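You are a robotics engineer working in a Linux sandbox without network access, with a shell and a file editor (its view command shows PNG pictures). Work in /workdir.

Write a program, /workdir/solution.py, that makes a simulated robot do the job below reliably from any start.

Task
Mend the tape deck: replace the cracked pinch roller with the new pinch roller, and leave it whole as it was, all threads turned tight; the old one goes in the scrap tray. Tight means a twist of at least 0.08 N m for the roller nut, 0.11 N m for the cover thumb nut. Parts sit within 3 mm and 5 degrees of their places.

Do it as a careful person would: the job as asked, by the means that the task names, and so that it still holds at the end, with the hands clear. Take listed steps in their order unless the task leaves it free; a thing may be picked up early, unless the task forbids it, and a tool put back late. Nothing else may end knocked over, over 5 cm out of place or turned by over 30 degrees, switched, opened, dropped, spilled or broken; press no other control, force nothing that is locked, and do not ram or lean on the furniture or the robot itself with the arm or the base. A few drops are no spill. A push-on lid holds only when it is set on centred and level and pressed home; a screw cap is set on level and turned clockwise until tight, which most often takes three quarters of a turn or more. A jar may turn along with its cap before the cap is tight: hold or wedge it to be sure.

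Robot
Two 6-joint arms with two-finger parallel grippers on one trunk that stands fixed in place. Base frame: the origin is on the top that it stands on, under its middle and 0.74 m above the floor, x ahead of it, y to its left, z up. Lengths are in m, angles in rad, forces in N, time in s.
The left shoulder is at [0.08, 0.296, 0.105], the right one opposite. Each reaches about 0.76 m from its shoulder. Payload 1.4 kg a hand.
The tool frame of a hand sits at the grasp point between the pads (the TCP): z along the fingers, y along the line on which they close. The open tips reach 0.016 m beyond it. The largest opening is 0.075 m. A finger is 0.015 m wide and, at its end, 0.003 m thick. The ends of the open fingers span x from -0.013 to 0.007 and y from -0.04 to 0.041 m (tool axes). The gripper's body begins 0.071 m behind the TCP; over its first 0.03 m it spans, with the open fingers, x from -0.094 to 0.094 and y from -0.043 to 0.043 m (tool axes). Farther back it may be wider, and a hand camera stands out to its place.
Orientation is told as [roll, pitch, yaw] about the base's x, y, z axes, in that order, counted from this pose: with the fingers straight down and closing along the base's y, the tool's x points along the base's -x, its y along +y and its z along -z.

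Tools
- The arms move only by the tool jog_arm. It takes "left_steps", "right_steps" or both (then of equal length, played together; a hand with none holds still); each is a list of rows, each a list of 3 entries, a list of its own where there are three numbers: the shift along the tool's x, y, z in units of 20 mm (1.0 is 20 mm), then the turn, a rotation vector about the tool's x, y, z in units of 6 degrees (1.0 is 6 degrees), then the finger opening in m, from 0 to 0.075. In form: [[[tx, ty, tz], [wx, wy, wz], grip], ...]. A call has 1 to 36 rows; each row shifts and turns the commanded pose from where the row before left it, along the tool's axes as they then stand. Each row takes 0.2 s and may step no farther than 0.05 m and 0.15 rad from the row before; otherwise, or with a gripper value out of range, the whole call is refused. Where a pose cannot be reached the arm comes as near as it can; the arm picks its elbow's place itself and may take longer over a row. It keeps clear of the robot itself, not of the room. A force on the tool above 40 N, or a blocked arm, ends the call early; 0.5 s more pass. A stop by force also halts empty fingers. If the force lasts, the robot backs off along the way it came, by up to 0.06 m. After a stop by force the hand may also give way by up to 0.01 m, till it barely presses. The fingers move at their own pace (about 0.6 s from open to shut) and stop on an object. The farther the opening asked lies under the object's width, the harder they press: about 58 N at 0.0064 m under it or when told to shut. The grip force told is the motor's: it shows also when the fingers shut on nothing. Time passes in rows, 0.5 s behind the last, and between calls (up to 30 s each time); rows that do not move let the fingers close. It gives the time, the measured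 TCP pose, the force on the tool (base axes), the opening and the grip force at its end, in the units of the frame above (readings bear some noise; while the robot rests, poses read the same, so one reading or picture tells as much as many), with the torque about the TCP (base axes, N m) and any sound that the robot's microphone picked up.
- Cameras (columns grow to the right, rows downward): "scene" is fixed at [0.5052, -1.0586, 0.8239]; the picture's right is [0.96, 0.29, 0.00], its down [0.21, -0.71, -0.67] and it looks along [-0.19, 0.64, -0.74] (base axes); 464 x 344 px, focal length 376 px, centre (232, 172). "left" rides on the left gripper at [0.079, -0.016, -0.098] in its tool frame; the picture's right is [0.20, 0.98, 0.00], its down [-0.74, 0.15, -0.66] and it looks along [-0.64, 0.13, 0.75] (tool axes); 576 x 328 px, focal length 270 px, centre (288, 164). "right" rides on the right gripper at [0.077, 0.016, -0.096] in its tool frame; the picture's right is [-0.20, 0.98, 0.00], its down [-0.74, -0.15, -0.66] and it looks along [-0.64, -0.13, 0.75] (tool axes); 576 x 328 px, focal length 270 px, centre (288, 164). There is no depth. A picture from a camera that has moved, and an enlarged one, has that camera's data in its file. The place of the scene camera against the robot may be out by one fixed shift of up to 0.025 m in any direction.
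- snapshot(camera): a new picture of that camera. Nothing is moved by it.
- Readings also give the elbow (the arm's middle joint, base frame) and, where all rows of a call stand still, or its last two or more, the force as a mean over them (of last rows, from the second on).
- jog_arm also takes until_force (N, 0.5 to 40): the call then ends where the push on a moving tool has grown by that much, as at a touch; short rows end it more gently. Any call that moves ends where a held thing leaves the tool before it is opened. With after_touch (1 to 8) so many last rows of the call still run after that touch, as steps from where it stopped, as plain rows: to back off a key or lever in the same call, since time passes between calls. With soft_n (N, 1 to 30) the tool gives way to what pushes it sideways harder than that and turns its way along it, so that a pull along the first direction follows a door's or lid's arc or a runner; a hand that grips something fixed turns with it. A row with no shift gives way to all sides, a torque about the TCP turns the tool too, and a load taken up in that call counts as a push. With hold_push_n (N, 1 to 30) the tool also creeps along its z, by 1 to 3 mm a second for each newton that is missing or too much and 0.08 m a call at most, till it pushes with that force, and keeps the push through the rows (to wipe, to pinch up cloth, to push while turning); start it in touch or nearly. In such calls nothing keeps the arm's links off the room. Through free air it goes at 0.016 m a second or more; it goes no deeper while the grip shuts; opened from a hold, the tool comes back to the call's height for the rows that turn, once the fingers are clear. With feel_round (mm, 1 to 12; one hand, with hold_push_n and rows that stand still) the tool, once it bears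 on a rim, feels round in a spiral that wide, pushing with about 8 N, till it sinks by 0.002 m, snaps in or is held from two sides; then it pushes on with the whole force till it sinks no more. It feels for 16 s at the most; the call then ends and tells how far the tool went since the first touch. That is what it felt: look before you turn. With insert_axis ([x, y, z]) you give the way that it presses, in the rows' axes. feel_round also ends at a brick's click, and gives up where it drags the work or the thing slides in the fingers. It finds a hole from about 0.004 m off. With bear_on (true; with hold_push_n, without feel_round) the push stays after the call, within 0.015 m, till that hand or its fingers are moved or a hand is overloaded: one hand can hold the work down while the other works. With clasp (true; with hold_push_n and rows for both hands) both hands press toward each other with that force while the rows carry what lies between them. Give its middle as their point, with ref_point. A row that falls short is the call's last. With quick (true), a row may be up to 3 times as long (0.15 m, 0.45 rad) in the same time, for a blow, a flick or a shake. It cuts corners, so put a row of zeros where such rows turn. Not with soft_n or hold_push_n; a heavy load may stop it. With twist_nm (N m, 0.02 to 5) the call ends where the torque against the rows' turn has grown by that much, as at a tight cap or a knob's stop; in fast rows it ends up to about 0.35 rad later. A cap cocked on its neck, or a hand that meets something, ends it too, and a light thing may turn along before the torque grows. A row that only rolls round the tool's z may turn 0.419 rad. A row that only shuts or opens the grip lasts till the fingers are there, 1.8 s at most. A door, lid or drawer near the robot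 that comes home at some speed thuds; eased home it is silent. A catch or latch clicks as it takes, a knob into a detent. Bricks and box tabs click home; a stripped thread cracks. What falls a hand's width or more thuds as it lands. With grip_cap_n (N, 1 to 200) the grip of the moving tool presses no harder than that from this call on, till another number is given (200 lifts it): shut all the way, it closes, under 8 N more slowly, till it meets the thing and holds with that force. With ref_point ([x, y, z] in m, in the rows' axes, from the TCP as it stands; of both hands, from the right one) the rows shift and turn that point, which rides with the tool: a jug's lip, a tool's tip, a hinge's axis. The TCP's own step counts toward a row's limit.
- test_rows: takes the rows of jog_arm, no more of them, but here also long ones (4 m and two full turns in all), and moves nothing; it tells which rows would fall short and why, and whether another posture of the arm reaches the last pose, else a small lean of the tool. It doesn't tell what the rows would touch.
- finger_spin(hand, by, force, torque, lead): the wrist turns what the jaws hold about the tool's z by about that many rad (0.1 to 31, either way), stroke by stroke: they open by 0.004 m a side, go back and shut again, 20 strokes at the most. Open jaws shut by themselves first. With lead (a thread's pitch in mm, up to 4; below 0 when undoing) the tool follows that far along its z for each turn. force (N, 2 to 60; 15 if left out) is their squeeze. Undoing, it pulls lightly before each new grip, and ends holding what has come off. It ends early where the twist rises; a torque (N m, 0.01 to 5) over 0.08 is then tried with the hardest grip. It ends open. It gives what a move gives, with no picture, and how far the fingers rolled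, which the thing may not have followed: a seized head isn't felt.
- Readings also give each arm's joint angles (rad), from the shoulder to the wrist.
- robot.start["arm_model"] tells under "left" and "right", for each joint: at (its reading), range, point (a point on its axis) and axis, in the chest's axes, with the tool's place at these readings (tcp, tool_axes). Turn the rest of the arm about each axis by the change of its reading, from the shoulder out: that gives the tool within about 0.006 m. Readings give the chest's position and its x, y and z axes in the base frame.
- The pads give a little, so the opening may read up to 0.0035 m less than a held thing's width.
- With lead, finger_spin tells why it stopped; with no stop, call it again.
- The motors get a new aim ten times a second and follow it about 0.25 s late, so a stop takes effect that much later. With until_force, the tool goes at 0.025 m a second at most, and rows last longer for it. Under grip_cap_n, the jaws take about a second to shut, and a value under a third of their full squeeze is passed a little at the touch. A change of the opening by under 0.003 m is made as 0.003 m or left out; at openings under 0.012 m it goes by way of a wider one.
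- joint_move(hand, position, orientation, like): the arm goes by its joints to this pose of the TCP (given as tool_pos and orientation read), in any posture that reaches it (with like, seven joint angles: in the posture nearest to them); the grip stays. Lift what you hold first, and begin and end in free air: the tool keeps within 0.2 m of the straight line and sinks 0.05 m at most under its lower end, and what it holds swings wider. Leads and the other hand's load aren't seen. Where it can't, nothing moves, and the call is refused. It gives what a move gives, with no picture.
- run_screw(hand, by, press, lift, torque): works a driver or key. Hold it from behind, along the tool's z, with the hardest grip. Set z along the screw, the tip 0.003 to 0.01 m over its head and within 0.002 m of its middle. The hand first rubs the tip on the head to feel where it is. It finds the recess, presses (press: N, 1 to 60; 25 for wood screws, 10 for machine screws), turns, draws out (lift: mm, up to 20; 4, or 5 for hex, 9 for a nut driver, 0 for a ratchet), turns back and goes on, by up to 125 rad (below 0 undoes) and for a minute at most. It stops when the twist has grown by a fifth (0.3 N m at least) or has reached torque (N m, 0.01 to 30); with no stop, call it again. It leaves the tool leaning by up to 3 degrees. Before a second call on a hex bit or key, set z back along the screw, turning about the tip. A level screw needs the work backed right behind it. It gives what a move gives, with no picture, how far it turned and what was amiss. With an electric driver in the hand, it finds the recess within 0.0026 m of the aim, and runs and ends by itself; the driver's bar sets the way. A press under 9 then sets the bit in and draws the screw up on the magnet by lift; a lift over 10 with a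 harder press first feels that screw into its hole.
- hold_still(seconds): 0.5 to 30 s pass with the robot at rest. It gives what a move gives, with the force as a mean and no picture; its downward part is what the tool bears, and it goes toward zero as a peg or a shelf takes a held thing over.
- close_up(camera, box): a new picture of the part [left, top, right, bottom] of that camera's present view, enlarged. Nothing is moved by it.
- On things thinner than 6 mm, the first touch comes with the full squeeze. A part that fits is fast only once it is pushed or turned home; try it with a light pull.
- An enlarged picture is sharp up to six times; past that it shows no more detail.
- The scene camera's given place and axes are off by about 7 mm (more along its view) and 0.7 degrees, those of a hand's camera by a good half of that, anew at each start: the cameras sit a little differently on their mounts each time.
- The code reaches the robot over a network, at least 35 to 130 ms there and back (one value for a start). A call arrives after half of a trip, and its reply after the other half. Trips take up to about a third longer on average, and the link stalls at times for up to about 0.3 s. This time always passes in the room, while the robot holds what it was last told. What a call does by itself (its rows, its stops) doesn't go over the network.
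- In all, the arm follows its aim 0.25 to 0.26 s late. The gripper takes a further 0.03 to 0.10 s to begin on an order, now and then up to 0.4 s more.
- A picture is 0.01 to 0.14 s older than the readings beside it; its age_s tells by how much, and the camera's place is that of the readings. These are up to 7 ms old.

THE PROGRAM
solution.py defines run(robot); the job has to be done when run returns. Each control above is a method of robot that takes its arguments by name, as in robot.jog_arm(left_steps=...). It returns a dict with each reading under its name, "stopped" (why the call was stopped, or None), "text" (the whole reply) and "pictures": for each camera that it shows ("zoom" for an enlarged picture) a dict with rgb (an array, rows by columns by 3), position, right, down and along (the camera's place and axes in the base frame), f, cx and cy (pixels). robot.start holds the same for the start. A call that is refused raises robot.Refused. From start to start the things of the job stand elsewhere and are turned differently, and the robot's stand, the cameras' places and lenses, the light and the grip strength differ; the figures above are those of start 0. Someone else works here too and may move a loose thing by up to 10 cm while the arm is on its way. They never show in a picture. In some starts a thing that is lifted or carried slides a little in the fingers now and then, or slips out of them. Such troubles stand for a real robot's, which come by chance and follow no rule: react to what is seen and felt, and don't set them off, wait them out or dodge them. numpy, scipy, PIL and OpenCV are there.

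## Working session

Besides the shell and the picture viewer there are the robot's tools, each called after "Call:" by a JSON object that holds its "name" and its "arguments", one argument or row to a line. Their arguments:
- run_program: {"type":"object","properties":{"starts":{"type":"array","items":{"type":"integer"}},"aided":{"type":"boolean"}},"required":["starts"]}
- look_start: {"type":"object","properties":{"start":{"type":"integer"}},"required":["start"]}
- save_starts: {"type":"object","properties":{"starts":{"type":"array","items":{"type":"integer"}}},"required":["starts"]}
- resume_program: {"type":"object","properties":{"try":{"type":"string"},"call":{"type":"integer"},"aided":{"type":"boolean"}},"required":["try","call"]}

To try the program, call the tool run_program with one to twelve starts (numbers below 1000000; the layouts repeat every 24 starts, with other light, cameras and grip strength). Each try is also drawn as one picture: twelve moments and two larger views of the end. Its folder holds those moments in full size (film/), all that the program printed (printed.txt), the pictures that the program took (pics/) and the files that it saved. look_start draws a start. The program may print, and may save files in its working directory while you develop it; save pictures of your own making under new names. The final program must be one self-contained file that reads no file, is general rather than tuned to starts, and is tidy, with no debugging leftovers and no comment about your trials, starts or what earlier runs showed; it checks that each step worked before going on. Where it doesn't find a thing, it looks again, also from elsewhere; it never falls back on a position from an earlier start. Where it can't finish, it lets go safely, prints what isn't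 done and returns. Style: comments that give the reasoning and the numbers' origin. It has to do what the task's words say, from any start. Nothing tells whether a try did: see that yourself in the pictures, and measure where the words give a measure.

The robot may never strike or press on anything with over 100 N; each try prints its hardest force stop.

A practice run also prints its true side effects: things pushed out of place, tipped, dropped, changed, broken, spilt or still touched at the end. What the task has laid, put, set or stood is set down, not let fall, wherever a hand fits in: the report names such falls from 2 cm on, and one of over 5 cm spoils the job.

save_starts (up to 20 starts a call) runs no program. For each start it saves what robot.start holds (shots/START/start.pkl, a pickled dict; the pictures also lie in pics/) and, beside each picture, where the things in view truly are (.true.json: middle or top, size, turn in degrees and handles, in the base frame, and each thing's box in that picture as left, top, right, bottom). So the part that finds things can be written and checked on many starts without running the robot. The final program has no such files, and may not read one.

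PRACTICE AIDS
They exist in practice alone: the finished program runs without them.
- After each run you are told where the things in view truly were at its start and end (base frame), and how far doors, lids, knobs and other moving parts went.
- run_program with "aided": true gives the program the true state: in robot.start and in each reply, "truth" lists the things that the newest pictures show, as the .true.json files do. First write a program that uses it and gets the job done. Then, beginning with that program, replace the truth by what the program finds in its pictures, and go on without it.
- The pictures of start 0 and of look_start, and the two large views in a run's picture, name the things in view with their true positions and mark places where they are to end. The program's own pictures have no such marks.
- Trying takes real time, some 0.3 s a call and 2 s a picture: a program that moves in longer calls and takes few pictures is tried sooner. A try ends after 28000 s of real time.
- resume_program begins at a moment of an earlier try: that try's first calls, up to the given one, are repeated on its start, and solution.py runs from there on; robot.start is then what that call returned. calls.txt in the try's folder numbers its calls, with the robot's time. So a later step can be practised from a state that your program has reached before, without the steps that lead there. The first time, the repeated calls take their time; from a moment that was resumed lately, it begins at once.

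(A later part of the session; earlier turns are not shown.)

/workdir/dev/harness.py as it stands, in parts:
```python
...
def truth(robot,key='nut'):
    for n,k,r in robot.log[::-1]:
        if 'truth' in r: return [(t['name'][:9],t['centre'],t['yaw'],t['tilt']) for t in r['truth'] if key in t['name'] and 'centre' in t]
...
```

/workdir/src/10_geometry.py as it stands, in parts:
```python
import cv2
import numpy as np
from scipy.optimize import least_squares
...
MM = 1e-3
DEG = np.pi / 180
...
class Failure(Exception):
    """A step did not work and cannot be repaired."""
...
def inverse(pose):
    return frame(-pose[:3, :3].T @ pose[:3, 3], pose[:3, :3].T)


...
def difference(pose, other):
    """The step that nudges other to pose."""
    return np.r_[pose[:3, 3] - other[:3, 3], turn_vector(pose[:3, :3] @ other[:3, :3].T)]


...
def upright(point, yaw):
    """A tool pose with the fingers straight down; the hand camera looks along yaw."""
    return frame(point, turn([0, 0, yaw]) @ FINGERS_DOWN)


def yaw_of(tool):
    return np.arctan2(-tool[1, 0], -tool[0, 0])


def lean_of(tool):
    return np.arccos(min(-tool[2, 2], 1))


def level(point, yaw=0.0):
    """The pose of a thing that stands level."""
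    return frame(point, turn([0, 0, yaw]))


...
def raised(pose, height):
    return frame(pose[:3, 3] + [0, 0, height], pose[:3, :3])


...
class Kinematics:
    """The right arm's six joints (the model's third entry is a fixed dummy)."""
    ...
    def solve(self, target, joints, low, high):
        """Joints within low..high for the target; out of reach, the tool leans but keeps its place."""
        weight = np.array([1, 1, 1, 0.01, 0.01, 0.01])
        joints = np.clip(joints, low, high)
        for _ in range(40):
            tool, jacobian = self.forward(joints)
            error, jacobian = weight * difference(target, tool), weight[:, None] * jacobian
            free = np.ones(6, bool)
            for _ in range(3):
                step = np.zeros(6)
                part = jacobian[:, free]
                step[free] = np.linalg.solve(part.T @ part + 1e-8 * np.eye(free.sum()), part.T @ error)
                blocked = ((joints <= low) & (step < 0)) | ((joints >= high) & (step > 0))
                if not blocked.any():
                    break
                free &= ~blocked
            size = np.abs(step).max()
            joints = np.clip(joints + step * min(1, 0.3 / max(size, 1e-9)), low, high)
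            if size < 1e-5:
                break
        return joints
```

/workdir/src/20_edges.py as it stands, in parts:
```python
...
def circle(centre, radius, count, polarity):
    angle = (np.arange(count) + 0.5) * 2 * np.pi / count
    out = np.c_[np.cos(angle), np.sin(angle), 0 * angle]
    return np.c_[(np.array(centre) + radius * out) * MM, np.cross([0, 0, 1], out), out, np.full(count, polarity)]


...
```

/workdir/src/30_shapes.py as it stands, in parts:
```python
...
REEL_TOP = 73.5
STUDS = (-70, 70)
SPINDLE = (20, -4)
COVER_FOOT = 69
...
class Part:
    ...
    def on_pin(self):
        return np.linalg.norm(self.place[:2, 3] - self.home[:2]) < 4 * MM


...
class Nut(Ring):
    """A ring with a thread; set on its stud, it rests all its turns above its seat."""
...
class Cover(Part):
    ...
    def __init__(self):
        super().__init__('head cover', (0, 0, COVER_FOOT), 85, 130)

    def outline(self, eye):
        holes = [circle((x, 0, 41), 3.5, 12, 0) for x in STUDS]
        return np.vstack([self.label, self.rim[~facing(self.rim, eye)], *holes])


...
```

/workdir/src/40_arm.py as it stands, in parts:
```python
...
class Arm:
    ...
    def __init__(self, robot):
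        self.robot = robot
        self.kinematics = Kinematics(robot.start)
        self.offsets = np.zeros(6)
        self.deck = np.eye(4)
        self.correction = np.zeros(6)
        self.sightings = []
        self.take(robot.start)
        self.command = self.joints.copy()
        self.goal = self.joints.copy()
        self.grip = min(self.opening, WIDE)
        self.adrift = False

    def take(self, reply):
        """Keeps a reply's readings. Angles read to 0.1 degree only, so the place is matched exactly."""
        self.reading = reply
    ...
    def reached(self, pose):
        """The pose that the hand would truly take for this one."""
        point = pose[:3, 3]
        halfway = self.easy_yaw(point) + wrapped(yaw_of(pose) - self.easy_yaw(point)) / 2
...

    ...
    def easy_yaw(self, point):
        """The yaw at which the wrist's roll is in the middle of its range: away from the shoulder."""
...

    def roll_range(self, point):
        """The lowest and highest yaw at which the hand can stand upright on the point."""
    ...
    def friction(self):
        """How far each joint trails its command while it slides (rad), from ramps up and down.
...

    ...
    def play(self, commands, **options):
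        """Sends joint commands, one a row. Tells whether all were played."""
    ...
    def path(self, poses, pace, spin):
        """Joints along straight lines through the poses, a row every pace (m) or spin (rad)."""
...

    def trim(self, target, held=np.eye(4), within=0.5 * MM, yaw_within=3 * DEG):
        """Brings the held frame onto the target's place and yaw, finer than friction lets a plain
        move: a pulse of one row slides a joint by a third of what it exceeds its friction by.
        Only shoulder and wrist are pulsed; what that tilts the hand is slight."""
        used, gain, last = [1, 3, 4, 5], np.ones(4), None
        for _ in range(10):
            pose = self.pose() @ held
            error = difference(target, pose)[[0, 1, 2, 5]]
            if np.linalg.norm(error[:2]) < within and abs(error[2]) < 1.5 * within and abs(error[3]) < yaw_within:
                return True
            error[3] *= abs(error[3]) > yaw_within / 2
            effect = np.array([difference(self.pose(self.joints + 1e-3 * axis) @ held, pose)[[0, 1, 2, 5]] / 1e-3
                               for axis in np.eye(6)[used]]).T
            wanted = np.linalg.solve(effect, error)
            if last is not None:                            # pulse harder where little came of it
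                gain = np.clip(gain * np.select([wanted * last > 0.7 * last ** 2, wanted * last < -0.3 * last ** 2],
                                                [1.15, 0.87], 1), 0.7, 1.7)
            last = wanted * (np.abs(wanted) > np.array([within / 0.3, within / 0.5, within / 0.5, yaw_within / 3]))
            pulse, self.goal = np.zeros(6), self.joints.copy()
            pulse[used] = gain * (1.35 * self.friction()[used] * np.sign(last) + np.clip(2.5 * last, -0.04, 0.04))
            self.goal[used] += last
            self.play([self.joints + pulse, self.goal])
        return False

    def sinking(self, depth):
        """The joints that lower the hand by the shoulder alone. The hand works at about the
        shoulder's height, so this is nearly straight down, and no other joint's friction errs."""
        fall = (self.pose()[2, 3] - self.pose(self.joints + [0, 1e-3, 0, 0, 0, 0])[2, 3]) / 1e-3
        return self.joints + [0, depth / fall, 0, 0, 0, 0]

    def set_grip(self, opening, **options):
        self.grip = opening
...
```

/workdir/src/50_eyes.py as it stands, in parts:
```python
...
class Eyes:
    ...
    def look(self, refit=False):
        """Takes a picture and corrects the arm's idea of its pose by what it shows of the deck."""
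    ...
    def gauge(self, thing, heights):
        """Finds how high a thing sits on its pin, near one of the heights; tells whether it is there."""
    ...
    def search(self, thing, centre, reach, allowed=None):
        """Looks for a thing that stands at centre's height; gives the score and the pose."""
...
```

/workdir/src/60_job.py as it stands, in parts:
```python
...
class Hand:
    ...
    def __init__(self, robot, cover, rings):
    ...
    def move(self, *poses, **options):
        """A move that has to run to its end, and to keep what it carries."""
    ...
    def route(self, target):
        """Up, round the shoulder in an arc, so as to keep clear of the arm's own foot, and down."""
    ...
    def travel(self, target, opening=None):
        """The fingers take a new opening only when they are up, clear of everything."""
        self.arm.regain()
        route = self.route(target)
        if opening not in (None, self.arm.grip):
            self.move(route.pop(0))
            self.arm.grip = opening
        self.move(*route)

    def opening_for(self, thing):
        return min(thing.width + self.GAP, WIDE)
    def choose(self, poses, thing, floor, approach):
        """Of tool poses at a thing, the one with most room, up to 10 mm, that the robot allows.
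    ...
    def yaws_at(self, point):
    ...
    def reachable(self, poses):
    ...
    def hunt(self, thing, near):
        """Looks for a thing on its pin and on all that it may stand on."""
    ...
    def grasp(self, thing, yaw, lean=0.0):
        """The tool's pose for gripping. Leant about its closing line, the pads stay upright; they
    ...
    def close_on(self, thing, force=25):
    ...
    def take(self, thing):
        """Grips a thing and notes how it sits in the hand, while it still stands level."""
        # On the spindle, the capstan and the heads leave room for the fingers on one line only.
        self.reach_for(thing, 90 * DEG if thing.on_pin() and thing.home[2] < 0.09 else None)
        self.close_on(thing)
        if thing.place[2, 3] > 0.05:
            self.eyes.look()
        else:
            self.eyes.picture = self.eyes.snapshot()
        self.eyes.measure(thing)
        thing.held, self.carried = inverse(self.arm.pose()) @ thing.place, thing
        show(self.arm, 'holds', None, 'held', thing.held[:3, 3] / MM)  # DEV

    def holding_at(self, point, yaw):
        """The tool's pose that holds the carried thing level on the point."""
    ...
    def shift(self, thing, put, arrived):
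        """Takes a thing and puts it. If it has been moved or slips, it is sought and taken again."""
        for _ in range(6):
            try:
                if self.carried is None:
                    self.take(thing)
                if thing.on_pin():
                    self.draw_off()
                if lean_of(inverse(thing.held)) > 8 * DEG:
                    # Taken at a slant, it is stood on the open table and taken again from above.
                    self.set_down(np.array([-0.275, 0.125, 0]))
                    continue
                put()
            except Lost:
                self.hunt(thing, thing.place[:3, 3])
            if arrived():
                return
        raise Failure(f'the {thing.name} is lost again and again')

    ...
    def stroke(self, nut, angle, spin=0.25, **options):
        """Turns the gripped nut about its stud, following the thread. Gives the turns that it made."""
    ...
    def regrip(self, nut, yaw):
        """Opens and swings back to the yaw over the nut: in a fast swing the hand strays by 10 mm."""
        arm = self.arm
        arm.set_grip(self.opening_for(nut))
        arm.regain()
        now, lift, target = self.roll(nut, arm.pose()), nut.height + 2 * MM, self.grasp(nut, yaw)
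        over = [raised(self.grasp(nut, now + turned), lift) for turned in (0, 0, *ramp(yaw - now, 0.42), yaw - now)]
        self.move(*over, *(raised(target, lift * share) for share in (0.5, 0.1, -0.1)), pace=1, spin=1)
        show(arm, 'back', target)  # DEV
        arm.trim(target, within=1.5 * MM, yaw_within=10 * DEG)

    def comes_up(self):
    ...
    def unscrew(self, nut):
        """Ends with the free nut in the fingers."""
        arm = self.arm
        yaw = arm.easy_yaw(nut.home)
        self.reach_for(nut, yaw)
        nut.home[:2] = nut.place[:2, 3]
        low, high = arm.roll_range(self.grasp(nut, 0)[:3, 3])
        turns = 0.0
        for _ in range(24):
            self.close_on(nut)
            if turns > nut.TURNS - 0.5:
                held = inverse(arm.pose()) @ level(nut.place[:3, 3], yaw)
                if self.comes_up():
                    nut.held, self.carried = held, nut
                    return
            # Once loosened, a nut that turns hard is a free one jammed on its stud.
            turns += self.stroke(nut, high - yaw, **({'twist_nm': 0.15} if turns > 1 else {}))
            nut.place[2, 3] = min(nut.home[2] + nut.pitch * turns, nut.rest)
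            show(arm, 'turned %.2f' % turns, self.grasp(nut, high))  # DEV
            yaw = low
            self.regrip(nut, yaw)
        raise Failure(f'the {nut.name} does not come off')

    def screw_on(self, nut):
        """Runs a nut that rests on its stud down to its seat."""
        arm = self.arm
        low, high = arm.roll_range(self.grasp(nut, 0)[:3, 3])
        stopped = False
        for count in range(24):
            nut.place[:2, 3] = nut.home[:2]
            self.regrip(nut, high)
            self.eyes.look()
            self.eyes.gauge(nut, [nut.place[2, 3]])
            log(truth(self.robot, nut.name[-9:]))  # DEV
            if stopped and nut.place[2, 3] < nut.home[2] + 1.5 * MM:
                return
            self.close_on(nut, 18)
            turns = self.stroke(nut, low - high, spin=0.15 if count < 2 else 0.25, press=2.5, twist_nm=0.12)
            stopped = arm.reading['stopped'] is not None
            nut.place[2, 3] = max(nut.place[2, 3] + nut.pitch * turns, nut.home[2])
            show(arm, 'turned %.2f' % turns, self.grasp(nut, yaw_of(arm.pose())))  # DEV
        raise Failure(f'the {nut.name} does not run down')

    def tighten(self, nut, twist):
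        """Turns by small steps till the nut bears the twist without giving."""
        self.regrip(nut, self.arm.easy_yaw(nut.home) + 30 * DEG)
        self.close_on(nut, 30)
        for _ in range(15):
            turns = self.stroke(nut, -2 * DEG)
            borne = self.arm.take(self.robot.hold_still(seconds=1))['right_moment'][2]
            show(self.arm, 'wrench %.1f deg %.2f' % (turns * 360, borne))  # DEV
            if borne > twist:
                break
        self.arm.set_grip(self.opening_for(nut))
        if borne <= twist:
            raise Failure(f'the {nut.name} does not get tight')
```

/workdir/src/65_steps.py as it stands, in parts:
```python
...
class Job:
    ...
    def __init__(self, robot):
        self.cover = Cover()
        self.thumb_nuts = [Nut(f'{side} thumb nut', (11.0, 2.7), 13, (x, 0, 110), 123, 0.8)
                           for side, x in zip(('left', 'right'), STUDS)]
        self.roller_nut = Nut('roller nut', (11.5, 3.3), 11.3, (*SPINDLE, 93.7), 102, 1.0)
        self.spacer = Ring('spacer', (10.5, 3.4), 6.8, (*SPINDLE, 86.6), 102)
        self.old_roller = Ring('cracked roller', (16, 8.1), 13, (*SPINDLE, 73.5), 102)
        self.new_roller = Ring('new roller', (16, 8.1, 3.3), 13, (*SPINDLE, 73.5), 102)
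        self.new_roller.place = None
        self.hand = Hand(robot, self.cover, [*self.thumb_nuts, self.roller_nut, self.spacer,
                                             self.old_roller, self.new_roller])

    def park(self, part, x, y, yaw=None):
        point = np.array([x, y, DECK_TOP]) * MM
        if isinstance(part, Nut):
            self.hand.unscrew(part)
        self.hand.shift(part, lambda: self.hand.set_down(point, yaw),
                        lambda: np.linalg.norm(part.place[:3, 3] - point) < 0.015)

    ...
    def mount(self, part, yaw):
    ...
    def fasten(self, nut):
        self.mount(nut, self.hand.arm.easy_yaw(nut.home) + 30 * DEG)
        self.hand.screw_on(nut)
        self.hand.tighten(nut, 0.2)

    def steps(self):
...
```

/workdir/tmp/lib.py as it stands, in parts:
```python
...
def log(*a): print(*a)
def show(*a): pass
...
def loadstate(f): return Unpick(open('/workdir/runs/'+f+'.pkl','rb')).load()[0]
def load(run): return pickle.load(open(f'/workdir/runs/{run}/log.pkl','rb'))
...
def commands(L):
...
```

Call:
{"name": "run_program", "arguments": {
  "starts": [8,5,19],
  "aided": true
}}

```text
start 8: the program ran to its end; ended at 203 s after 106 calls; force stops 0; side effects: deck nut1 is still touched; picture: runs/022_start8/film.png
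truly, at the start (base frame, m): new pinch roller middle [0.129, -0.156, 0.007], turned -18.0 degrees; head cover middle [0.298, -0.38, 0.089], turned -45.0 degrees; cover thumb nut middle [0.249, -0.331, 0.116], turned -45.0 degrees; cover thumb nut middle [0.348, -0.43, 0.116], turned -75.0 degrees; deck scrap top [0.465, -0.633, 0.004], turned -22.0 degrees; tape deck middle [0.361, -0.318, 0.062], turned -45.0 degrees; scrap tray middle [0.465, -0.633, 0.013], turned -22.0 degrees
truly, at the end (base frame, m): new pinch roller middle [0.129, -0.156, 0.007], turned -18.0 degrees; head cover middle [0.298, -0.38, 0.089], turned -45.0 degrees; cover thumb nut middle [0.249, -0.331, 0.116], turned -81.0 degrees; cover thumb nut middle [0.348, -0.43, 0.116], turned -75.0 degrees; deck scrap top [0.465, -0.633, 0.004], turned -22.0 degrees; tape deck middle [0.361, -0.318, 0.062], turned -45.0 degrees; leaflet middle [0.587, -0.147, 0.133], turned -40.0 degrees; scrap tray middle [0.465, -0.633, 0.013], turned -22.0 degrees

start 5: the program ran to its end; ended at 190 s after 101 calls; force stops 0; side effects: deck nut1 is still touched; picture: runs/022_start5/film.png
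truly, at the start (base frame, m): new pinch roller middle [0.121, -0.14, 0.007], turned 118.0 degrees; head cover middle [0.298, -0.381, 0.09], turned -45.0 degrees; cover thumb nut middle [0.249, -0.332, 0.116], turned -45.0 degrees; cover thumb nut middle [0.347, -0.431, 0.117], turned 17.0 degrees; deck scrap top [0.616, -0.512, 0.004], turned -69.0 degrees; tape deck middle [0.36, -0.319, 0.062], turned -45.0 degrees; leaflet middle [0.556, -0.095, 0.133], turned -43.0 degrees
truly, at the end (base frame, m): new pinch roller middle [0.121, -0.14, 0.007], turned 118.0 degrees; head cover middle [0.298, -0.381, 0.09], turned -45.0 degrees; cover thumb nut middle [0.249, -0.332, 0.116], turned -81.0 degrees; cover thumb nut middle [0.347, -0.431, 0.117], turned 17.0 degrees; deck scrap top [0.616, -0.512, 0.004], turned -69.0 degrees; tape deck middle [0.36, -0.319, 0.062], turned -45.0 degrees; leaflet middle [0.556, -0.095, 0.133], turned -43.0 degrees; scrap tray middle [0.616, -0.512, 0.013], turned -69.0 degrees

start 19: the program ran to its end; ended at 198 s after 102 calls; force stops 0; side effects: deck nut1 is still touched; picture: runs/022_start19/film.png
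truly, at the start (base frame, m): new pinch roller middle [0.139, -0.214, 0.007], turned 49.0 degrees; head cover middle [0.298, -0.38, 0.09], turned -45.0 degrees; cover thumb nut middle [0.249, -0.331, 0.116], turned -45.0 degrees; cover thumb nut middle [0.348, -0.43, 0.116], turned -65.0 degrees; deck scrap top [0.525, -0.553, 0.004], turned -6.0 degrees; tape deck middle [0.361, -0.318, 0.062], turned -45.0 degrees; scrap tray middle [0.525, -0.553, 0.013], turned -6.0 degrees; leaflet middle [0.501, -0.07, 0.133], turned -43.0 degrees
truly, at the end (base frame, m): head cover middle [0.298, -0.38, 0.089], turned -45.0 degrees; cover thumb nut middle [0.249, -0.331, 0.116], turned -77.0 degrees; cover thumb nut middle [0.348, -0.43, 0.116], turned -65.0 degrees; deck scrap top [0.525, -0.553, 0.004], turned -6.0 degrees; tape deck middle [0.361, -0.318, 0.062], turned -45.0 degrees; leaflet middle [0.501, -0.07, 0.133], turned -43.0 degrees; scrap tray middle [0.525, -0.553, 0.013], turned -6.0 degrees
```

```bash
cd /workdir; for s in 8 5; do echo S$s; grep -E "lead|CRACK|!!" runs/022_start$s/trace.txt | sed -E 's/ p \[[^]]*\]//; s/ F [^M]*M/ M/' | cut -c1-150; done; python3 - <<'E'
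import re,numpy as np,collections
np.set_printoptions(precision=2,suppress=True,linewidth=200)
R=collections.defaultdict(list)
for s in (8,5,19):
    L=open(f'/workdir/runs/022_start{s}/trace.txt').read().splitlines()
    for i,l in enumerate(L):
        m=re.search(r'(\([^)]*\)) start',l)
        if m:
            g=lambda l:np.array(re.findall(r'\[([^\]]*)\]',l)[1].split(),float)
            e=np.array([g(x) for x in L[i:i+5]]);R[m[1]].append(e)
for k,v in R.items():
    v=np.array(v);print(k,'xy rms by iter',np.sqrt((v[...,:2]**2).sum(2).mean(0)),'z',np.sqrt((v[...,2]**2).mean(0)))
E
grep -A4 "(3, 1, 14)" runs/022_start8/trace.txt
```

```text
S8
[90 180s] lead 1 turned -0.2 lag 12 yaw 77.5 tilt [-1.7 -0.5] M 0.25 0.13 0.03 w 21.2 57.4 [-45.0, -75.0]
[91 181s] lead 2 turned -0.4 lag 23 yaw 77.1 tilt [-1.8 -0.6] M 0.27 0.27 0.07 w 21.2 57.0 [-45.0, -75.0]
[92 183s] lead 2 turned -0.6 lag 20 yaw 76.5 tilt [-1.8 -0.7] M 0.25 0.32 0.07 w 21.2 57.5 [-45.0, -75.0]
[93 184s] lead 3 turned -1.4 lag 21 yaw 75.1 tilt [-2.  -0.7] M 0.21 0.22 0.07 w 21.2 57.0 [-45.0, -75.0]
[94 186s] lead 3 turned -1.0 lag 27 yaw 74.1 tilt [-2. -1.] M 0.33 0.34 0.08 w 21.2 57.2 [-45.0, -75.0]
[95 187s] lead 4 turned -1.7 lag 31 yaw 72.4 tilt [-2.1 -1.1] M 0.32 0.31 0.14 w 21.2 56.9 [-46.0, -75.0]
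[96 189s] lead 4 turned -1.4 lag 35 yaw 71.0 tilt [-2.1 -1.2] M 0.26 0.24 0.16 w 21.2 56.7 [-47.0, -75.0]
[97 190s] lead 5 turned -2.5 lag 35 yaw 68.5 tilt [-2.1 -1.4] M 0.29 0.19 0.21 w 21.2 56.9 [-49.0, -75.0]
[98 192s] lead 5 turned -2.3 lag 38 yaw 66.2 tilt [-2.  -1.5] M 0.36 0.23 0.2 w 21.2 56.6 [-51.0, -75.0]
[99 193s] lead 6 turned -3.0 lag 40 yaw 63.2 tilt [-2.  -1.6] M 0.29 0.26 0.25 w 21.2 56.6 [-54.0, -75.0]
[100 194s] lead 7 turned -3.6 lag 47 yaw 59.6 tilt [-2.  -1.7] M 0.47 0.21 0.33 w 21.2 57.5 [-57.0, -75.0]
[101 196s] lead 8 turned -4.1 lag 55 yaw 55.5 tilt [-1.9 -1.9] M 0.46 0.24 0.37 w 21.2 57.4 [-61.0, -75.0]
[102 197s] lead 10 turned -6.0 lag 58 yaw 49.5 tilt [-1.7 -2. ] M 0.38 0.24 0.42 w 21.2 57.1 [-66.0, -75.0]
[103 199s] lead 12 turned -7.1 lag 74 yaw 42.3 tilt [-1.5 -1.9] M 0.33 0.14 0.57 w 21.2 56.5 [-72.0, -75.0]
[104 200s] lead 14 turned -8.5 lag 81 yaw 33.8 tilt [-1.4 -1.8] M 0.52 -0.03 0.62 w 21.2 57.4 [-78.0, -75.0]
[105 202s] lead 17 turned -12.5 lag 65 yaw 21.4 tilt [-1.5 -1.7] M 0.37 -0.02 0.49 w 21.6 56.9 [-81.0, -75.0]
[106 203s] lead 20 turned -17.9 lag 29 yaw 3.4 tilt [-2.1 -1.3] M 0.41 -0.18 0.05 w 21.2 57.2 [-81.0, -75.0]
S5
[85 167s] lead 1 turned -0.2 lag 12 yaw 76.1 tilt [0.2 0.8] M -0.23 -0.1 0.03 w 21.1 51.6 [-45.0, 17.0]
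[86 169s] lead 2 turned -0.6 lag 24 yaw 75.6 tilt [0.4 0.9] M -0.22 -0.13 0.13 w 21.1 51.7 [-45.0, 17.0]
[87 170s] lead 2 turned -0.5 lag 23 yaw 75.1 tilt [0.5 1. ] M -0.17 -0.05 0.12 w 21.1 51.6 [-45.0, 17.0]
[88 172s] lead 3 turned -1.3 lag 25 yaw 73.8 tilt [0.6 0.9] M -0.2 -0.04 0.16 w 21.1 51.9 [-46.0, 17.0]
[89 173s] lead 3 turned -1.4 lag 27 yaw 72.4 tilt [0.9 1. ] M -0.23 -0.14 0.18 w 21.1 51.9 [-47.0, 17.0]
[90 174s] lead 4 turned -2.2 lag 28 yaw 70.2 tilt [1.2 0.9] M -0.19 -0.07 0.21 w 21.1 52.2 [-49.0, 17.0]
[91 176s] lead 4 turned -2.0 lag 30 yaw 68.2 tilt [1.4 0.8] M -0.23 -0.06 0.21 w 21.1 52.4 [-51.0, 17.0]
[92 177s] lead 5 turned -2.7 lag 34 yaw 65.5 tilt [1.6 0.7] M -0.24 -0.06 0.26 w 21.1 52.0 [-53.0, 17.0]
[93 178s] lead 5 turned -2.6 lag 37 yaw 62.9 tilt [1.8 0.6] M -0.23 -0.08 0.32 w 21.1 51.8 [-55.0, 17.0]
[94 180s] lead 6 turned -3.2 lag 44 yaw 59.7 tilt [2.1 0.5] M -0.3 -0.08 0.34 w 21.1 51.9 [-58.0, 17.0]
[95 181s] lead 7 turned -3.8 lag 51 yaw 55.9 tilt [2.5 0.4] M -0.33 -0.08 0.38 w 21.1 52.0 [-61.0, 17.0]
[96 182s] lead 8 turned -4.4 lag 57 yaw 51.5 tilt [2.8 0.4] M -0.38 -0.05 0.44 w 21.1 51.8 [-64.0, 17.0]
[97 184s] lead 10 turned -5.9 lag 64 yaw 45.6 tilt [3.  0.2] M -0.4 0.0 0.52 w 21.1 52.2 [-69.0, 17.0]
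[98 185s] lead 12 turned -7.2 lag 73 yaw 38.5 tilt [ 3.1 -0.1] M -0.25 -0.14 0.56 w 21.2 52.3 [-75.0, 17.0]
[99 187s] lead 14 turned -9.3 lag 71 yaw 29.2 tilt [ 3.1 -0.3] M -0.26 -0.04 0.57 w 21.6 51.5 [-80.0, 17.0]
[100 188s] lead 17 turned -14.2 lag 46 yaw 15.0 tilt [ 3.  -0.9] M -0.27 0.05 0.3 w 22.0 51.7 [-81.0, 17.0]
[101 189s] lead 20 turned -16.6 lag 54 yaw -1.5 tilt [ 2.6 -1.8] M -0.23 0.1 0.39 w 21.1 52.0 [-81.0, 17.0]
(2.8, 1.4, 10) xy rms by iter [2.3  1.68 1.2  1.24 1.2 ] z [1.08 1.08 0.68 0.67 1.21]
(2.4, 1.4, 6) xy rms by iter [0.98 1.05 0.85 0.91 1.07] z [0.59 0.46 0.78 0.84 0.63]
(3, 1, 14) xy rms by iter [1.53 1.08 1.52 1.58 1.29] z [1.96 1.41 1.75 1.55 1.06]
(2.2, 1.0, 9) xy rms by iter [1.56 1.21 1.08 1.06 1.25] z [1.22 1.13 0.99 0.94 0.89]
(3.2, 1.6, 7) xy rms by iter [2.24 1.65 1.01 1.35 1.05] z [1.99 1.29 1.49 1.08 0.79]
[30 55s] (3, 1, 14) start [2.1 1.1 0.4]
[31 59s]     [ 1.  -0.6 -0.2] [-4.5 -1.5  1.7 -3.8 -1.9 -5.2]
[32 63s]     [1.1 0.4 0.2] [ 0.1 -4.   2.8 -8.1  1.8  1.2]
[33 66s]     [-2.6  0.6 -0. ] [ 6.4 -1.8  2.3  5.4 -0.7  5.1]
[34 70s]     [2.2 1.1 0.8] [ -1.1   7.3 -11.2   1.5  -0.3  -0.7]
--
[60 126s] (3, 1, 14) start [-0.2  0.1  1. ]
[61 130s]     [ 0.3 -1.1  0.3] [-6.2 -2.   0.4  1.6 -3.  -8.2]
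[62 133s]     [-1.2  0.7  0.1] [ 6.8 -4.6  3.2 -2.1  1.5  7.6]
[63 137s]     [0.6 0.1 0.4] [-1.2  5.8 -5.9  4.5 -0.  -3.2]
[64 141s]     [ 0.8 -0.4  0.7] [-4.8 -5.8  0.8 -3.2 -1.5 -4.9]
```

```bash
cd /workdir && sed -n '/===== 7/,$p' runs/021_start20/trace.txt | cut -c1-420 | head -24; cat > tmp/t6.py <<'E'
exec(open('/workdir/tmp/lib.py').read())
L=load('021_start20');C=commands(L);K=Kinematics(L[0][2])
i=max(C);print(L[i][2]['text']);print({k:v for k,v in L[i][2].items() if 'reach' in k});print(np.round(C[i][0],2));print(K.low,K.high)
print(L[i-1][0],L[i-1][2].get('text'))
E
python3 tmp/t6.py
```

```text
[277 568s] ===== 7 put the cracked roller in the scrap tray
[280 572s]   look 1.00 107 [-0.9 -0.2 -1.1] [-0.1  0.3  0.2]
[280 572s]   tray 1.69 [365.2 110.3  14. ] 168
[282 576s]   look 0.99 202 [-0.7  0.2  0.6] [ 0.5 -0.4 -0.1]
[282 576s]   search cracked roller 0.63 [21.  -4.  86.5]
[283 576s]   fit cracked roller 0.89 107/120 [20.4 -3.7 73.4] d [-0.7  0.3 -0.1] [-0.  0. -0.]
[285 578s]   look 0.94 144 [-0.2  0.7 -0.1] [-0.1  0.1  0. ]
[289 582s] at cracked roller err [ 0.2  0.6 -0.6] yaw 89.5 tilt [0.6 0.7] F 0.1 -0.1 -0.2 M 0.01 0.0 0.04 w 47.6 0.1
[291 584s]   look 0.96 146 [-0.4  0.9  0.2] [ 0.1 -0.1  0.3]
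[292 584s]   fit cracked roller 0.79 76/120 [20.1 -3.7 73.4] d [-0.3  0.  -0. ] [-0.  0.  0.]
[292 584s] holds p [20.3 -2.3 91. ] yaw 89.7 tilt [0.7 0.6] F 0.2 -0.6 0.1 M -0.03 0.07 -0.03 w 30.9 27.1 held [ 1.6 -0.  17.6]
[293 588s] slid p [ 22.7  -1.9 125.1] yaw 89.6 tilt [0.9 0.5] F -0.6 -0.6 -1.1 M 0.0 -0.02 -0.03 w 30.9 26.9 [ 2.4  0.5 -0.5]
[295 588s] chose room 47 lean 21 roll 112
[296 593s]    !! jog_arm {'right hand out of reach, approached as far as the arm can': 'row 15 (row 15: joint 4 at its end (1 is at the shoulder); short by 0.023 m and 0.332 rad)'}
[296 593s] n
    job=fresh(robot);dosteps(job)
                     ~~~~~~~^^^^^
  File "solution.py", line 1468, in dosteps
    log('=====',i,name);step();savestate('s%d'%i,job)
                        ~~~~^^
  File "solution.py", line 1394, in scrap
    hand.shift(self.old_roller, hand.put_in_tray, lambda: hand.in_tray(self.old_roller))
    ~~~~~~~~~~^^^^^^^^^^^^^^^^^^^^^^^^^^^^^^^^^^^^^^^^^^^^^^^^^^^^^^^^^^^^^^^^^^^^^^^^^^
  File "solution.py", line 1264, in shift
time: 592.6
left_tool_pos: [0.2987, 0.2405, 0.1177]
left_orientation: [-0.011, 0.003, -0.012]
left_ft_force: [-0.6, -0.2, 0.2]
left_moment: [0.01, -0.02, -0.04]
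left_width: 0.0751
left_grip_force: 0.0
left_joint angles: [0.202, 0.066, 0.0, 1.787, 1.29, 1.559, 0.19]
left_elbow: [0.0969, 0.292, 0.3679]
right_tool_pos: [0.5545, -0.5731, 0.1612]
right_orientation: [-0.202, 0.459, 1.51]
right_ft_force: [-1.2, -0.3, 0.2]
right_moment: [0.04, -0.12, -0.01]
right_width: 0.0309
right_grip_force: 26.7
right_joint angles: [-0.328, 1.028, 0.0, 0.304, 1.473, 1.944, -1.95]
right_elbow: [0.293, -0.379, 0.241]
right hand out of reach, approached as far as the arm can: row 15 (row 15: joint 4 at its end (1 is at the shoulder); short by 0.023 m and 0.332 rad)
right joints allow a turn about the tool's z of: [0.0, 0.0]
chest position: [0.0, -0.0001, 0.105]
chest axes: [[1.0, 0.0, 0.0], [0.0, 1.0, 0.0], [0.0, 0.0, 1.0]]
{'right hand out of reach, approached as far as the arm can': 'row 15 (row 15: joint 4 at its end (1 is at the shoulder); short by 0.023 m and 0.332 rad)'}
[[-0.24  0.01  1.69  1.42  1.58 -1.  ]
 [-0.24  0.1   1.63  1.45  1.59 -1.02]
 [-0.26  0.16  1.56  1.38  1.6  -1.12]
 [-0.26  0.22  1.5   1.37  1.61 -1.18]
 [-0.27  0.28  1.42  1.36  1.62 -1.24]
 [-0.28  0.34  1.35  1.35  1.63 -1.29]
 [-0.28  0.4   1.26  1.35  1.63 -1.35]
 [-0.29  0.47  1.18  1.35  1.64 -1.41]
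 [-0.3   0.54  1.08  1.37  1.64 -1.47]
 [-0.31  0.61  0.97  1.4   1.64 -1.53]
 [-0.32  0.7   0.84  1.43  1.64 -1.59]
 [-0.32  0.8   0.67  1.48  1.63 -1.66]
 [-0.33  0.93  0.44  1.53  1.6  -1.76]
 [-0.35  1.    0.32  1.51  1.91 -1.98]
 [-0.23  1.07  0.27  1.54  2.33 -1.98]
 [-0.16  1.15  0.28  1.54  2.72 -2.01]
 [-0.13  1.21  0.32  1.51  3.1  -2.06]
 [-0.12  1.37  0.32  1.51  3.1  -2.04]
 [-0.12  1.38  0.32  1.51  3.08 -2.04]
 [-0.12  1.34  0.44  1.42  2.82 -2.  ]
 [-0.13  1.41  0.32  1.41  2.56 -2.  ]
 [-0.16  1.18  0.48  1.26  2.21 -2.06]
 [-0.22  1.11  0.38  1.26  1.83 -2.05]
 [-0.29  1.1   0.26  1.25  1.44 -2.  ]
 [-0.37  1.13  0.16  1.17  1.06 -1.88]
 [-0.37  1.21  0.08  1.28  1.32 -1.91]
 [-0.37  1.24  0.16  1.27  1.58 -1.9 ]
 [-0.37  1.28  0.16  1.27  1.58 -1.9 ]
 [-0.37  1.28  0.16  1.27  1.58 -1.9 ]
 [-0.36  1.25  0.15  1.3   1.59 -1.91]]
[-2.58 -1.54  0.03 -1.54  0.03 -2.06] [3.02 2.06 3.05 1.54 3.11 2.06]
test_rows every row is in reach
```

```bash
cd /workdir && for s in 0 5 8 14 19 20; do for k in 2 3 5; do sed -n "/===== $k/,/STATE/p" runs/021_start$s/trace.txt | grep -m2 -E "fit |search" | cut -d' ' -f3- | sed -E 's/ d \[.*//' | tr '\n' ' '; echo; done; done; echo; grep -h "fit .*thumb" runs/021_start*/trace.txt | awk '{print $7}' | sort | uniq -c | tr '\n' ' '
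```

```text
  search left thumb nut 0.80 [-70.   0. 123.]   fit left thumb nut 0.87 68/78 [-69.4   0.5 110. ] 
  search right thumb nut 0.82 [ 70.   0. 123.]   fit right thumb nut 0.91 71/78 [ 70.1   0.5 110.1] 
  search roller nut 0.57 [ 20.5  -7.5 105. ]   fit roller nut 0.69 57/83 [19.8 -6.9 93.7] 
  search left thumb nut 0.82 [-70.   0. 123.]   fit left thumb nut 0.86 67/78 [-69.7   0.5 110.1] 
  search right thumb nut 0.89 [ 70.   1. 123.]   fit right thumb nut 1.00 78/78 [ 69.7   0.3 110. ] 
  search roller nut 0.20 [ 26.5  -7.5 105. ] 
  search left thumb nut 0.85 [-70.   0. 123.]   fit left thumb nut 0.90 70/78 [-69.6   0.4 110. ] 
  search right thumb nut 0.89 [ 70.   0. 123.]   fit right thumb nut 0.95 74/78 [ 70.1   0.5 110. ] 
  search roller nut 0.89 [ 20.5  -3.5 105. ]   fit roller nut 0.86 71/83 [19.8 -3.9 93.7] 
  search left thumb nut 0.79 [-70.   0. 123.]   fit left thumb nut 0.91 71/78 [-69.6   0.4 110. ] 
  search right thumb nut 0.91 [ 70.   1. 123.]   fit right thumb nut 0.99 77/78 [ 70.3   0.6 110. ] 
  search roller nut 0.52 [ 19.5  -7.5 105. ]   fit roller nut 0.60 50/83 [19.4 -6.2 93.7] 
  search left thumb nut 0.80 [-70.   0. 123.]   fit left thumb nut 0.91 71/78 [-69.6   0.4 110. ] 
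  search right thumb nut 0.88 [ 70.   0. 123.]   fit right thumb nut 0.99 77/78 [ 70.4   0.2 110. ] 
  search roller nut 0.70 [ 21.5  -6.5 105. ]   fit roller nut 0.70 58/83 [20.5 -6.4 93.7] 
  search left thumb nut 0.84 [-70.   0. 123.]   fit left thumb nut 0.94 73/78 [-69.5   0.4 110. ] 
  search right thumb nut 0.80 [ 70.   0. 123.]   fit right thumb nut 0.96 75/78 [ 70.2   0.4 110. ] 
  search roller nut 0.80 [ 19.5  -3.5 105. ]   fit roller nut 0.92 76/83 [19.8 -3.9 93.7] 

      1 0.23       2 0.52       2 0.63       1 0.64       1 0.66       3 0.78       1 0.79       5 0.81       1 0.82       2 0.85       2 0.86       7 0.87       3 0.88       1 0.89       7 0.90       5 0.91       2 0.92       2 0.93       5 0.94       2 0.95       2 0.96       3 0.97       1 0.98       2 0.99       1 1.00 
```

```bash
cd /workdir && python3 - <<'E'
def sub(p,a,b,n=1):
    s=open(p).read();assert s.count(a)>=1,(p,a);open(p,'w').write(s.replace(a,b) if n==0 else s.replace(a,b,n))
g='src/10_geometry.py'
sub(g,'import cv2\n','from itertools import product\n\nimport cv2\n')
sub(g,'''            free = np.ones(6, bool)
            for _ in range(3):
                step = np.zeros(6)
                part = jacobian[:, free]
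                step[free] = np.linalg.solve(part.T @ part + 1e-8 * np.eye(free.sum()), part.T @ error)
                blocked = ((joints <= low) & (step < 0)) | ((joints >= high) & (step > 0))
                if not blocked.any():
                    break
                free &= ~blocked
            size''','''            end, steps = (joints >= high) * 1 - (joints <= low), []
            for free in product(*((1, 0) if at_end else (1,) for at_end in end)):     # at its end it may stay
                part = jacobian * free
                step = np.linalg.solve(part.T @ part + 1e-8 * np.eye(6), part.T @ error)
                if np.all(step * end <= 0):
                    steps.append(step)
            step = min(steps, key=lambda step: np.linalg.norm(jacobian @ step - error))
            size''')
a='src/40_arm.py'
s=open(a).read()
i=s.index('    def trim(');j=s.index('    def sinking(')
s=s[:i]+'''    def recentre(self):
        """After a move in free air. My copy of the robot's command, summed up from relative
        rows, drifts by some mrad in a hundred calls; it shows in what the joints miss their goal by."""
        self.command = self.command + 0.3 * np.clip(self.joints - self.goal, -0.015, 0.015)

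    def trim(self, target, held=np.eye(4), within=0.5 * MM, yaw_within=3 * DEG):
        """Brings the held frame onto the target's place and yaw, finer than friction lets a plain
        move: a pulse of one row slides a joint by half of what it exceeds its sticking by.
        Only shoulder and wrist are pulsed; what that tilts the hand is slight."""
        used, told = [1, 3, 4, 5], [0, 1, 2, 5]
        slack = np.array([within, within, max(within, 1 * MM), yaw_within])
        for _ in range(8):
            pose = self.pose() @ held
            error = difference(target, pose)[told]
            if np.linalg.norm(error[:2]) < within and np.all(np.abs(error) < slack):
                return
            effect = np.array([difference(self.pose(self.joints + 1e-3 * axis) @ held, pose)[told] / 1e-3
                               for axis in np.eye(6)[used]]).T
            wanted, moved = np.zeros(6), np.zeros(6)
            wanted[used] = np.linalg.solve(effect, error * (np.abs(error) > [0, 0, 0.7, 0.7] * slack))
            wanted[used] *= np.linalg.norm(effect * wanted[used] / slack[:, None], axis=0) > 0.55
            self.goal = np.where(wanted != 0, self.joints + wanted, self.goal)
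            sticking = self.sticking * self.friction() * np.sign(wanted)
            self.play([self.goal + sticking + np.clip(wanted, -0.02, 0.02), self.goal])
            # A pulse falls short where the joint sticks harder, or its command lies farther back.
            moved[used] = np.linalg.solve(effect, difference(self.pose() @ held, pose)[told])
            short = 0.6 * np.clip(wanted - moved, -0.008, 0.008) * (wanted != 0)
            self.sticking = np.clip(self.sticking + 0.7 * short * np.sign(wanted) / self.friction(), 0.8, 2.4)
            self.command = self.command - short
            log('    pulse', error * [1e3, 1e3, 1e3, 1 / DEG], wanted[used] * 1e3, moved[used] * 1e3, self.sticking[used].round(2).tolist())  # DEV

'''+s[j:]
s=s.replace('''        self.adrift = False

    def take''','''        self.adrift = False
        self.sticking = np.array([1.4, 1.2, 1.4, 1.3, 1.7, 1.5])     # in units of the sliding friction

    def take''')
open(a,'w').write(s)

sh='src/30_shapes.py'
sub(sh,'STUDS = (-70, 70)\nSPINDLE = (20, -4)','STUDS = ((-69.7, 0.4), (70.1, 0.4))\nSPINDLE = (19.8, -3.9)')
sub(sh,"holes = [circle((x, 0, 41), 3.5, 12, 0) for x in STUDS]","holes = [circle((x, 0, 41), 3.5, 12, 0) for x in (-70, 70)]")
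sub(sh,"super().__init__('head cover', (0, 0, COVER_FOOT), 85, 130)","super().__init__('head cover', (*np.mean(STUDS, axis=0), COVER_FOOT), 85, 130)")

j='src/60_job.py'
sub(j,'''            self.arm.grip = opening
        self.move(*route)
''','''            self.arm.grip = opening
        self.move(*route)
        self.arm.recentre()
''')
sub(j,'''        """Grips a thing and notes how it sits in the hand, while it still stands level."""
''','''        """Grips a thing and notes how it sits in the hand, while it still stands level."""
        if isinstance(thing, Nut) and thing.on_pin():
            return self.unscrew(thing)
''')
sub(j,'''        for _ in range(6):
            try:
                if self.carried is None:
                    self.take(thing)''','''        for _ in range(7):
            if self.carried is None and arrived():
                return
            try:
                if self.carried is None:
                    self.take(thing)''')
sub(j,'''                self.hunt(thing, thing.place[:3, 3])
            if arrived():
                return
''','''                self.hunt(thing, thing.place[:3, 3])
''')
sub(j,'''        show(arm, 'back', target)  # DEV
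''','''        show(arm, 'back', target)  # DEV
        arm.recentre()
''')
sub(j,'''        nut.home[:2] = nut.place[:2, 3]
        low, high = arm.roll_range(self.grasp(nut, 0)[:3, 3])
        turns = 0.0
''','''        nut.place[:2, 3] = nut.home[:2]
        low, high = arm.roll_range(self.grasp(nut, 0)[:3, 3])
        turns = max((nut.place[2, 3] - nut.home[2]) / nut.pitch, 0)
''')
s=open(j).read()
i=s.index('    def screw_on(')
s=s[:i]+'''    def screw_on(self, nut):
        """Runs a nut that rests on its stud down, with a light press and a grip that slips before a
        thread takes harm. Tells whether it got to its seat, and neither jammed nor spun on top."""
        arm = self.arm
        low, high = arm.roll_range(self.grasp(nut, 0)[:3, 3])
        turns, stops = 0.0, 0
        self.regrip(nut, high)
        while turns < nut.TURNS + 3 and stops < 3:
            self.close_on(nut, 18)
            turned = -self.stroke(nut, low - high, spin=0.15 if turns < 1 else 0.25, press=2.5, twist_nm=0.12)
            stopped = arm.reading['stopped'] is not None
            turns, stops = turns + turned, (stops + 1) * stopped
            nut.place = level((*nut.home[:2], max(nut.place[2, 3] - nut.pitch * turned, nut.home[2])))
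            show(arm, 'turned %.2f' % turns, self.grasp(nut, yaw_of(arm.pose())))  # DEV
            self.regrip(nut, high)
            self.eyes.look()
            seen = self.eyes.gauge(nut, [nut.place[2, 3]])
            nut.place[:2, 3] = nut.home[:2]
            log(truth(self.robot, nut.name[-9:]))  # DEV
            if stopped and nut.place[2, 3] < nut.home[2] + 1.2 * MM:
                return True
            if seen and turns > 4 and nut.place[2, 3] > nut.rest - 1 * MM:
                break
        return False

    def tighten(self, nut):
        """The seat gives like a spring, by 0.012 N m a degree: the nut is turned on in small steps till
        it bears twice the twist that is asked, in two readings, for they err by up to 0.07 N m."""
        arm, twists = self.arm, [0]
        low, _ = arm.roll_range(self.grasp(nut, 0)[:3, 3])
        for _ in range(3):
            self.regrip(nut, arm.easy_yaw(nut.home) + 50 * DEG)
            self.close_on(nut, 45)
            while min(twists[-2:]) < 0.21 and self.roll(nut, arm.pose()) > low + 15 * DEG and len(twists) < 60:
                turns = self.stroke(nut, -6 * DEG)
                twists.append(arm.reading['right_moment'][2])
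                show(arm, 'wrench %.1f deg %.2f' % (turns * 360, twists[-1]), None, truth(self.robot, nut.name[-9:]))  # DEV
            arm.set_grip(self.opening_for(nut))
            if min(twists[-2:]) >= 0.21:
                return
        raise Failure(f'the {nut.name} does not get tight')
'''
open(j,'w').write(s)

t='src/65_steps.py'
sub(t,'''Nut(f'{side} thumb nut', (11.0, 2.7), 13, (x, 0, 110), 123, 0.8)
                           for side, x in zip''','''Nut(f'{side} thumb nut', (11.0, 2.7), 13, (*stud, 110), 123, 0.8)
                           for side, stud in zip''')
sub(t,'''        if isinstance(part, Nut):
            self.hand.unscrew(part)
''','')
sub(t,'''        self.mount(nut, self.hand.arm.easy_yaw(nut.home) + 30 * DEG)
        self.hand.screw_on(nut)
        self.hand.tighten(nut, 0.2)
''','''        """A nut that does not run down is taken off and started anew."""
        hand = self.hand
        for _ in range(4):
            self.mount(nut, hand.arm.easy_yaw(nut.home) + 30 * DEG)
            try:
                if hand.screw_on(nut):
                    return hand.tighten(nut)
                hand.take(nut)
            except Lost:
                hand.hunt(nut, nut.home)
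        raise Failure(f'the {nut.name} does not run down its thread')
''')
E
cat > tmp/t7.py <<'E'
exec(open('/workdir/tmp/lib.py').read())
job=loadstate('021_start20/s6');arm=job.hand.arm;hand=job.hand
t=time.time()
pt=np.array([.355,.105,.025])
for roll in (-110,-50,0,50,110):
    pose=arm.reached(upright(pt,arm.easy_yaw(pt)+roll*DEG))
    p=arm.path(hand.route(raised(pose,.05)),.025,.22)
    print(roll,'lean',lean_of(pose)/DEG,len(p),'max step',np.abs(np.diff(p,axis=0)).max(0),'J5',p[:,4].min().round(2),p[:,4].max().round(2),'maxlean',max(lean_of(arm.pose(q)) for q in p)/DEG)
print(time.time()-t)
E
python3 tmp/t7.py
```

```text
-110 lean 19.96537257631995 19 max step [0.03 0.06 0.1  0.06 0.03 0.19] J5 1.51 1.58 maxlean 31.38247653373665
-50 lean 30.085491100313007 17 max step [0.04 0.08 0.14 0.09 0.03 0.12] J5 1.5 1.58 maxlean 41.61675894123176
0 lean 33.991746192752544 17 max step [0.02 0.08 0.15 0.11 0.   0.02] J5 1.57 1.58 maxlean 45.74702999867315
50 lean 30.012730030859995 17 max step [0.01 0.08 0.14 0.1  0.02 0.08] J5 1.58 1.64 maxlean 41.539481958962874
110 lean 19.882230972513305 17 max step [0.03 0.07 0.11 0.08 0.03 0.19] J5 1.58 1.64 maxlean 31.299967675203447
0.15266919136047363
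```

```bash
cd /workdir && cat > tmp/t8.py <<'E'
exec(open('/workdir/tmp/lib.py').read())
job=loadstate('021_start20/s6');arm=job.hand.arm;hand=job.hand
arm.allows=lambda p:True
r=job.new_roller
for point in ((-120,72,68.5),(-125,-10,68.5),(-275,125,0)):
  for lean in (0,15,-15,30,-30,-40):
    r.place=level((0,0,0));r.held=inverse(hand.grasp(r,0,lean*DEG))@r.place;hand.carried=r
    p=np.array(point)*MM
    ways=hand.reachable([hand.holding_at(p,y) for y in hand.yaws_at(p)])
    print(point,lean,len(ways),end=' ')
    try: hand.choose(ways,r,p[2],lambda pose:raised(pose,.03))
    except Failure as e: print(e)
E
python3 tmp/t8.py
```

```text
(-120, 72, 68.5) 0 23 chose room 3 lean 0 roll 70
(-120, 72, 68.5) 15 23 chose room 5 lean 15 roll 79
(-120, 72, 68.5) -15 23 chose room 6 lean 15 roll 0
(-120, 72, 68.5) 30 20 chose room 4 lean 30 roll 89
(-120, 72, 68.5) -30 21 chose room 11 lean 30 roll -10
(-120, 72, 68.5) -40 19 chose room 12 lean 40 roll -21
(-125, -10, 68.5) 0 23 chose room 10 lean 0 roll -90
(-125, -10, 68.5) 15 23 chose room 8 lean 15 roll 69
(-125, -10, 68.5) -15 23 chose room 14 lean 15 roll -81
(-125, -10, 68.5) 30 23 chose room 8 lean 30 roll 68
(-125, -10, 68.5) -30 19 chose room 14 lean 30 roll 62
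(-125, -10, 68.5) -40 17 chose room 14 lean 40 roll 62
(-275, 125, 0) 0 23 chose room 43 lean 0 roll 0
(-275, 125, 0) 15 23 chose room 23 lean 15 roll 0
(-275, 125, 0) -15 23 chose room 38 lean 15 roll 0
(-275, 125, 0) 30 23 chose room 10 lean 30 roll 29
(-275, 125, 0) -30 21 chose room 33 lean 30 roll 0
(-275, 125, 0) -40 19 chose room 28 lean 40 roll 0
```

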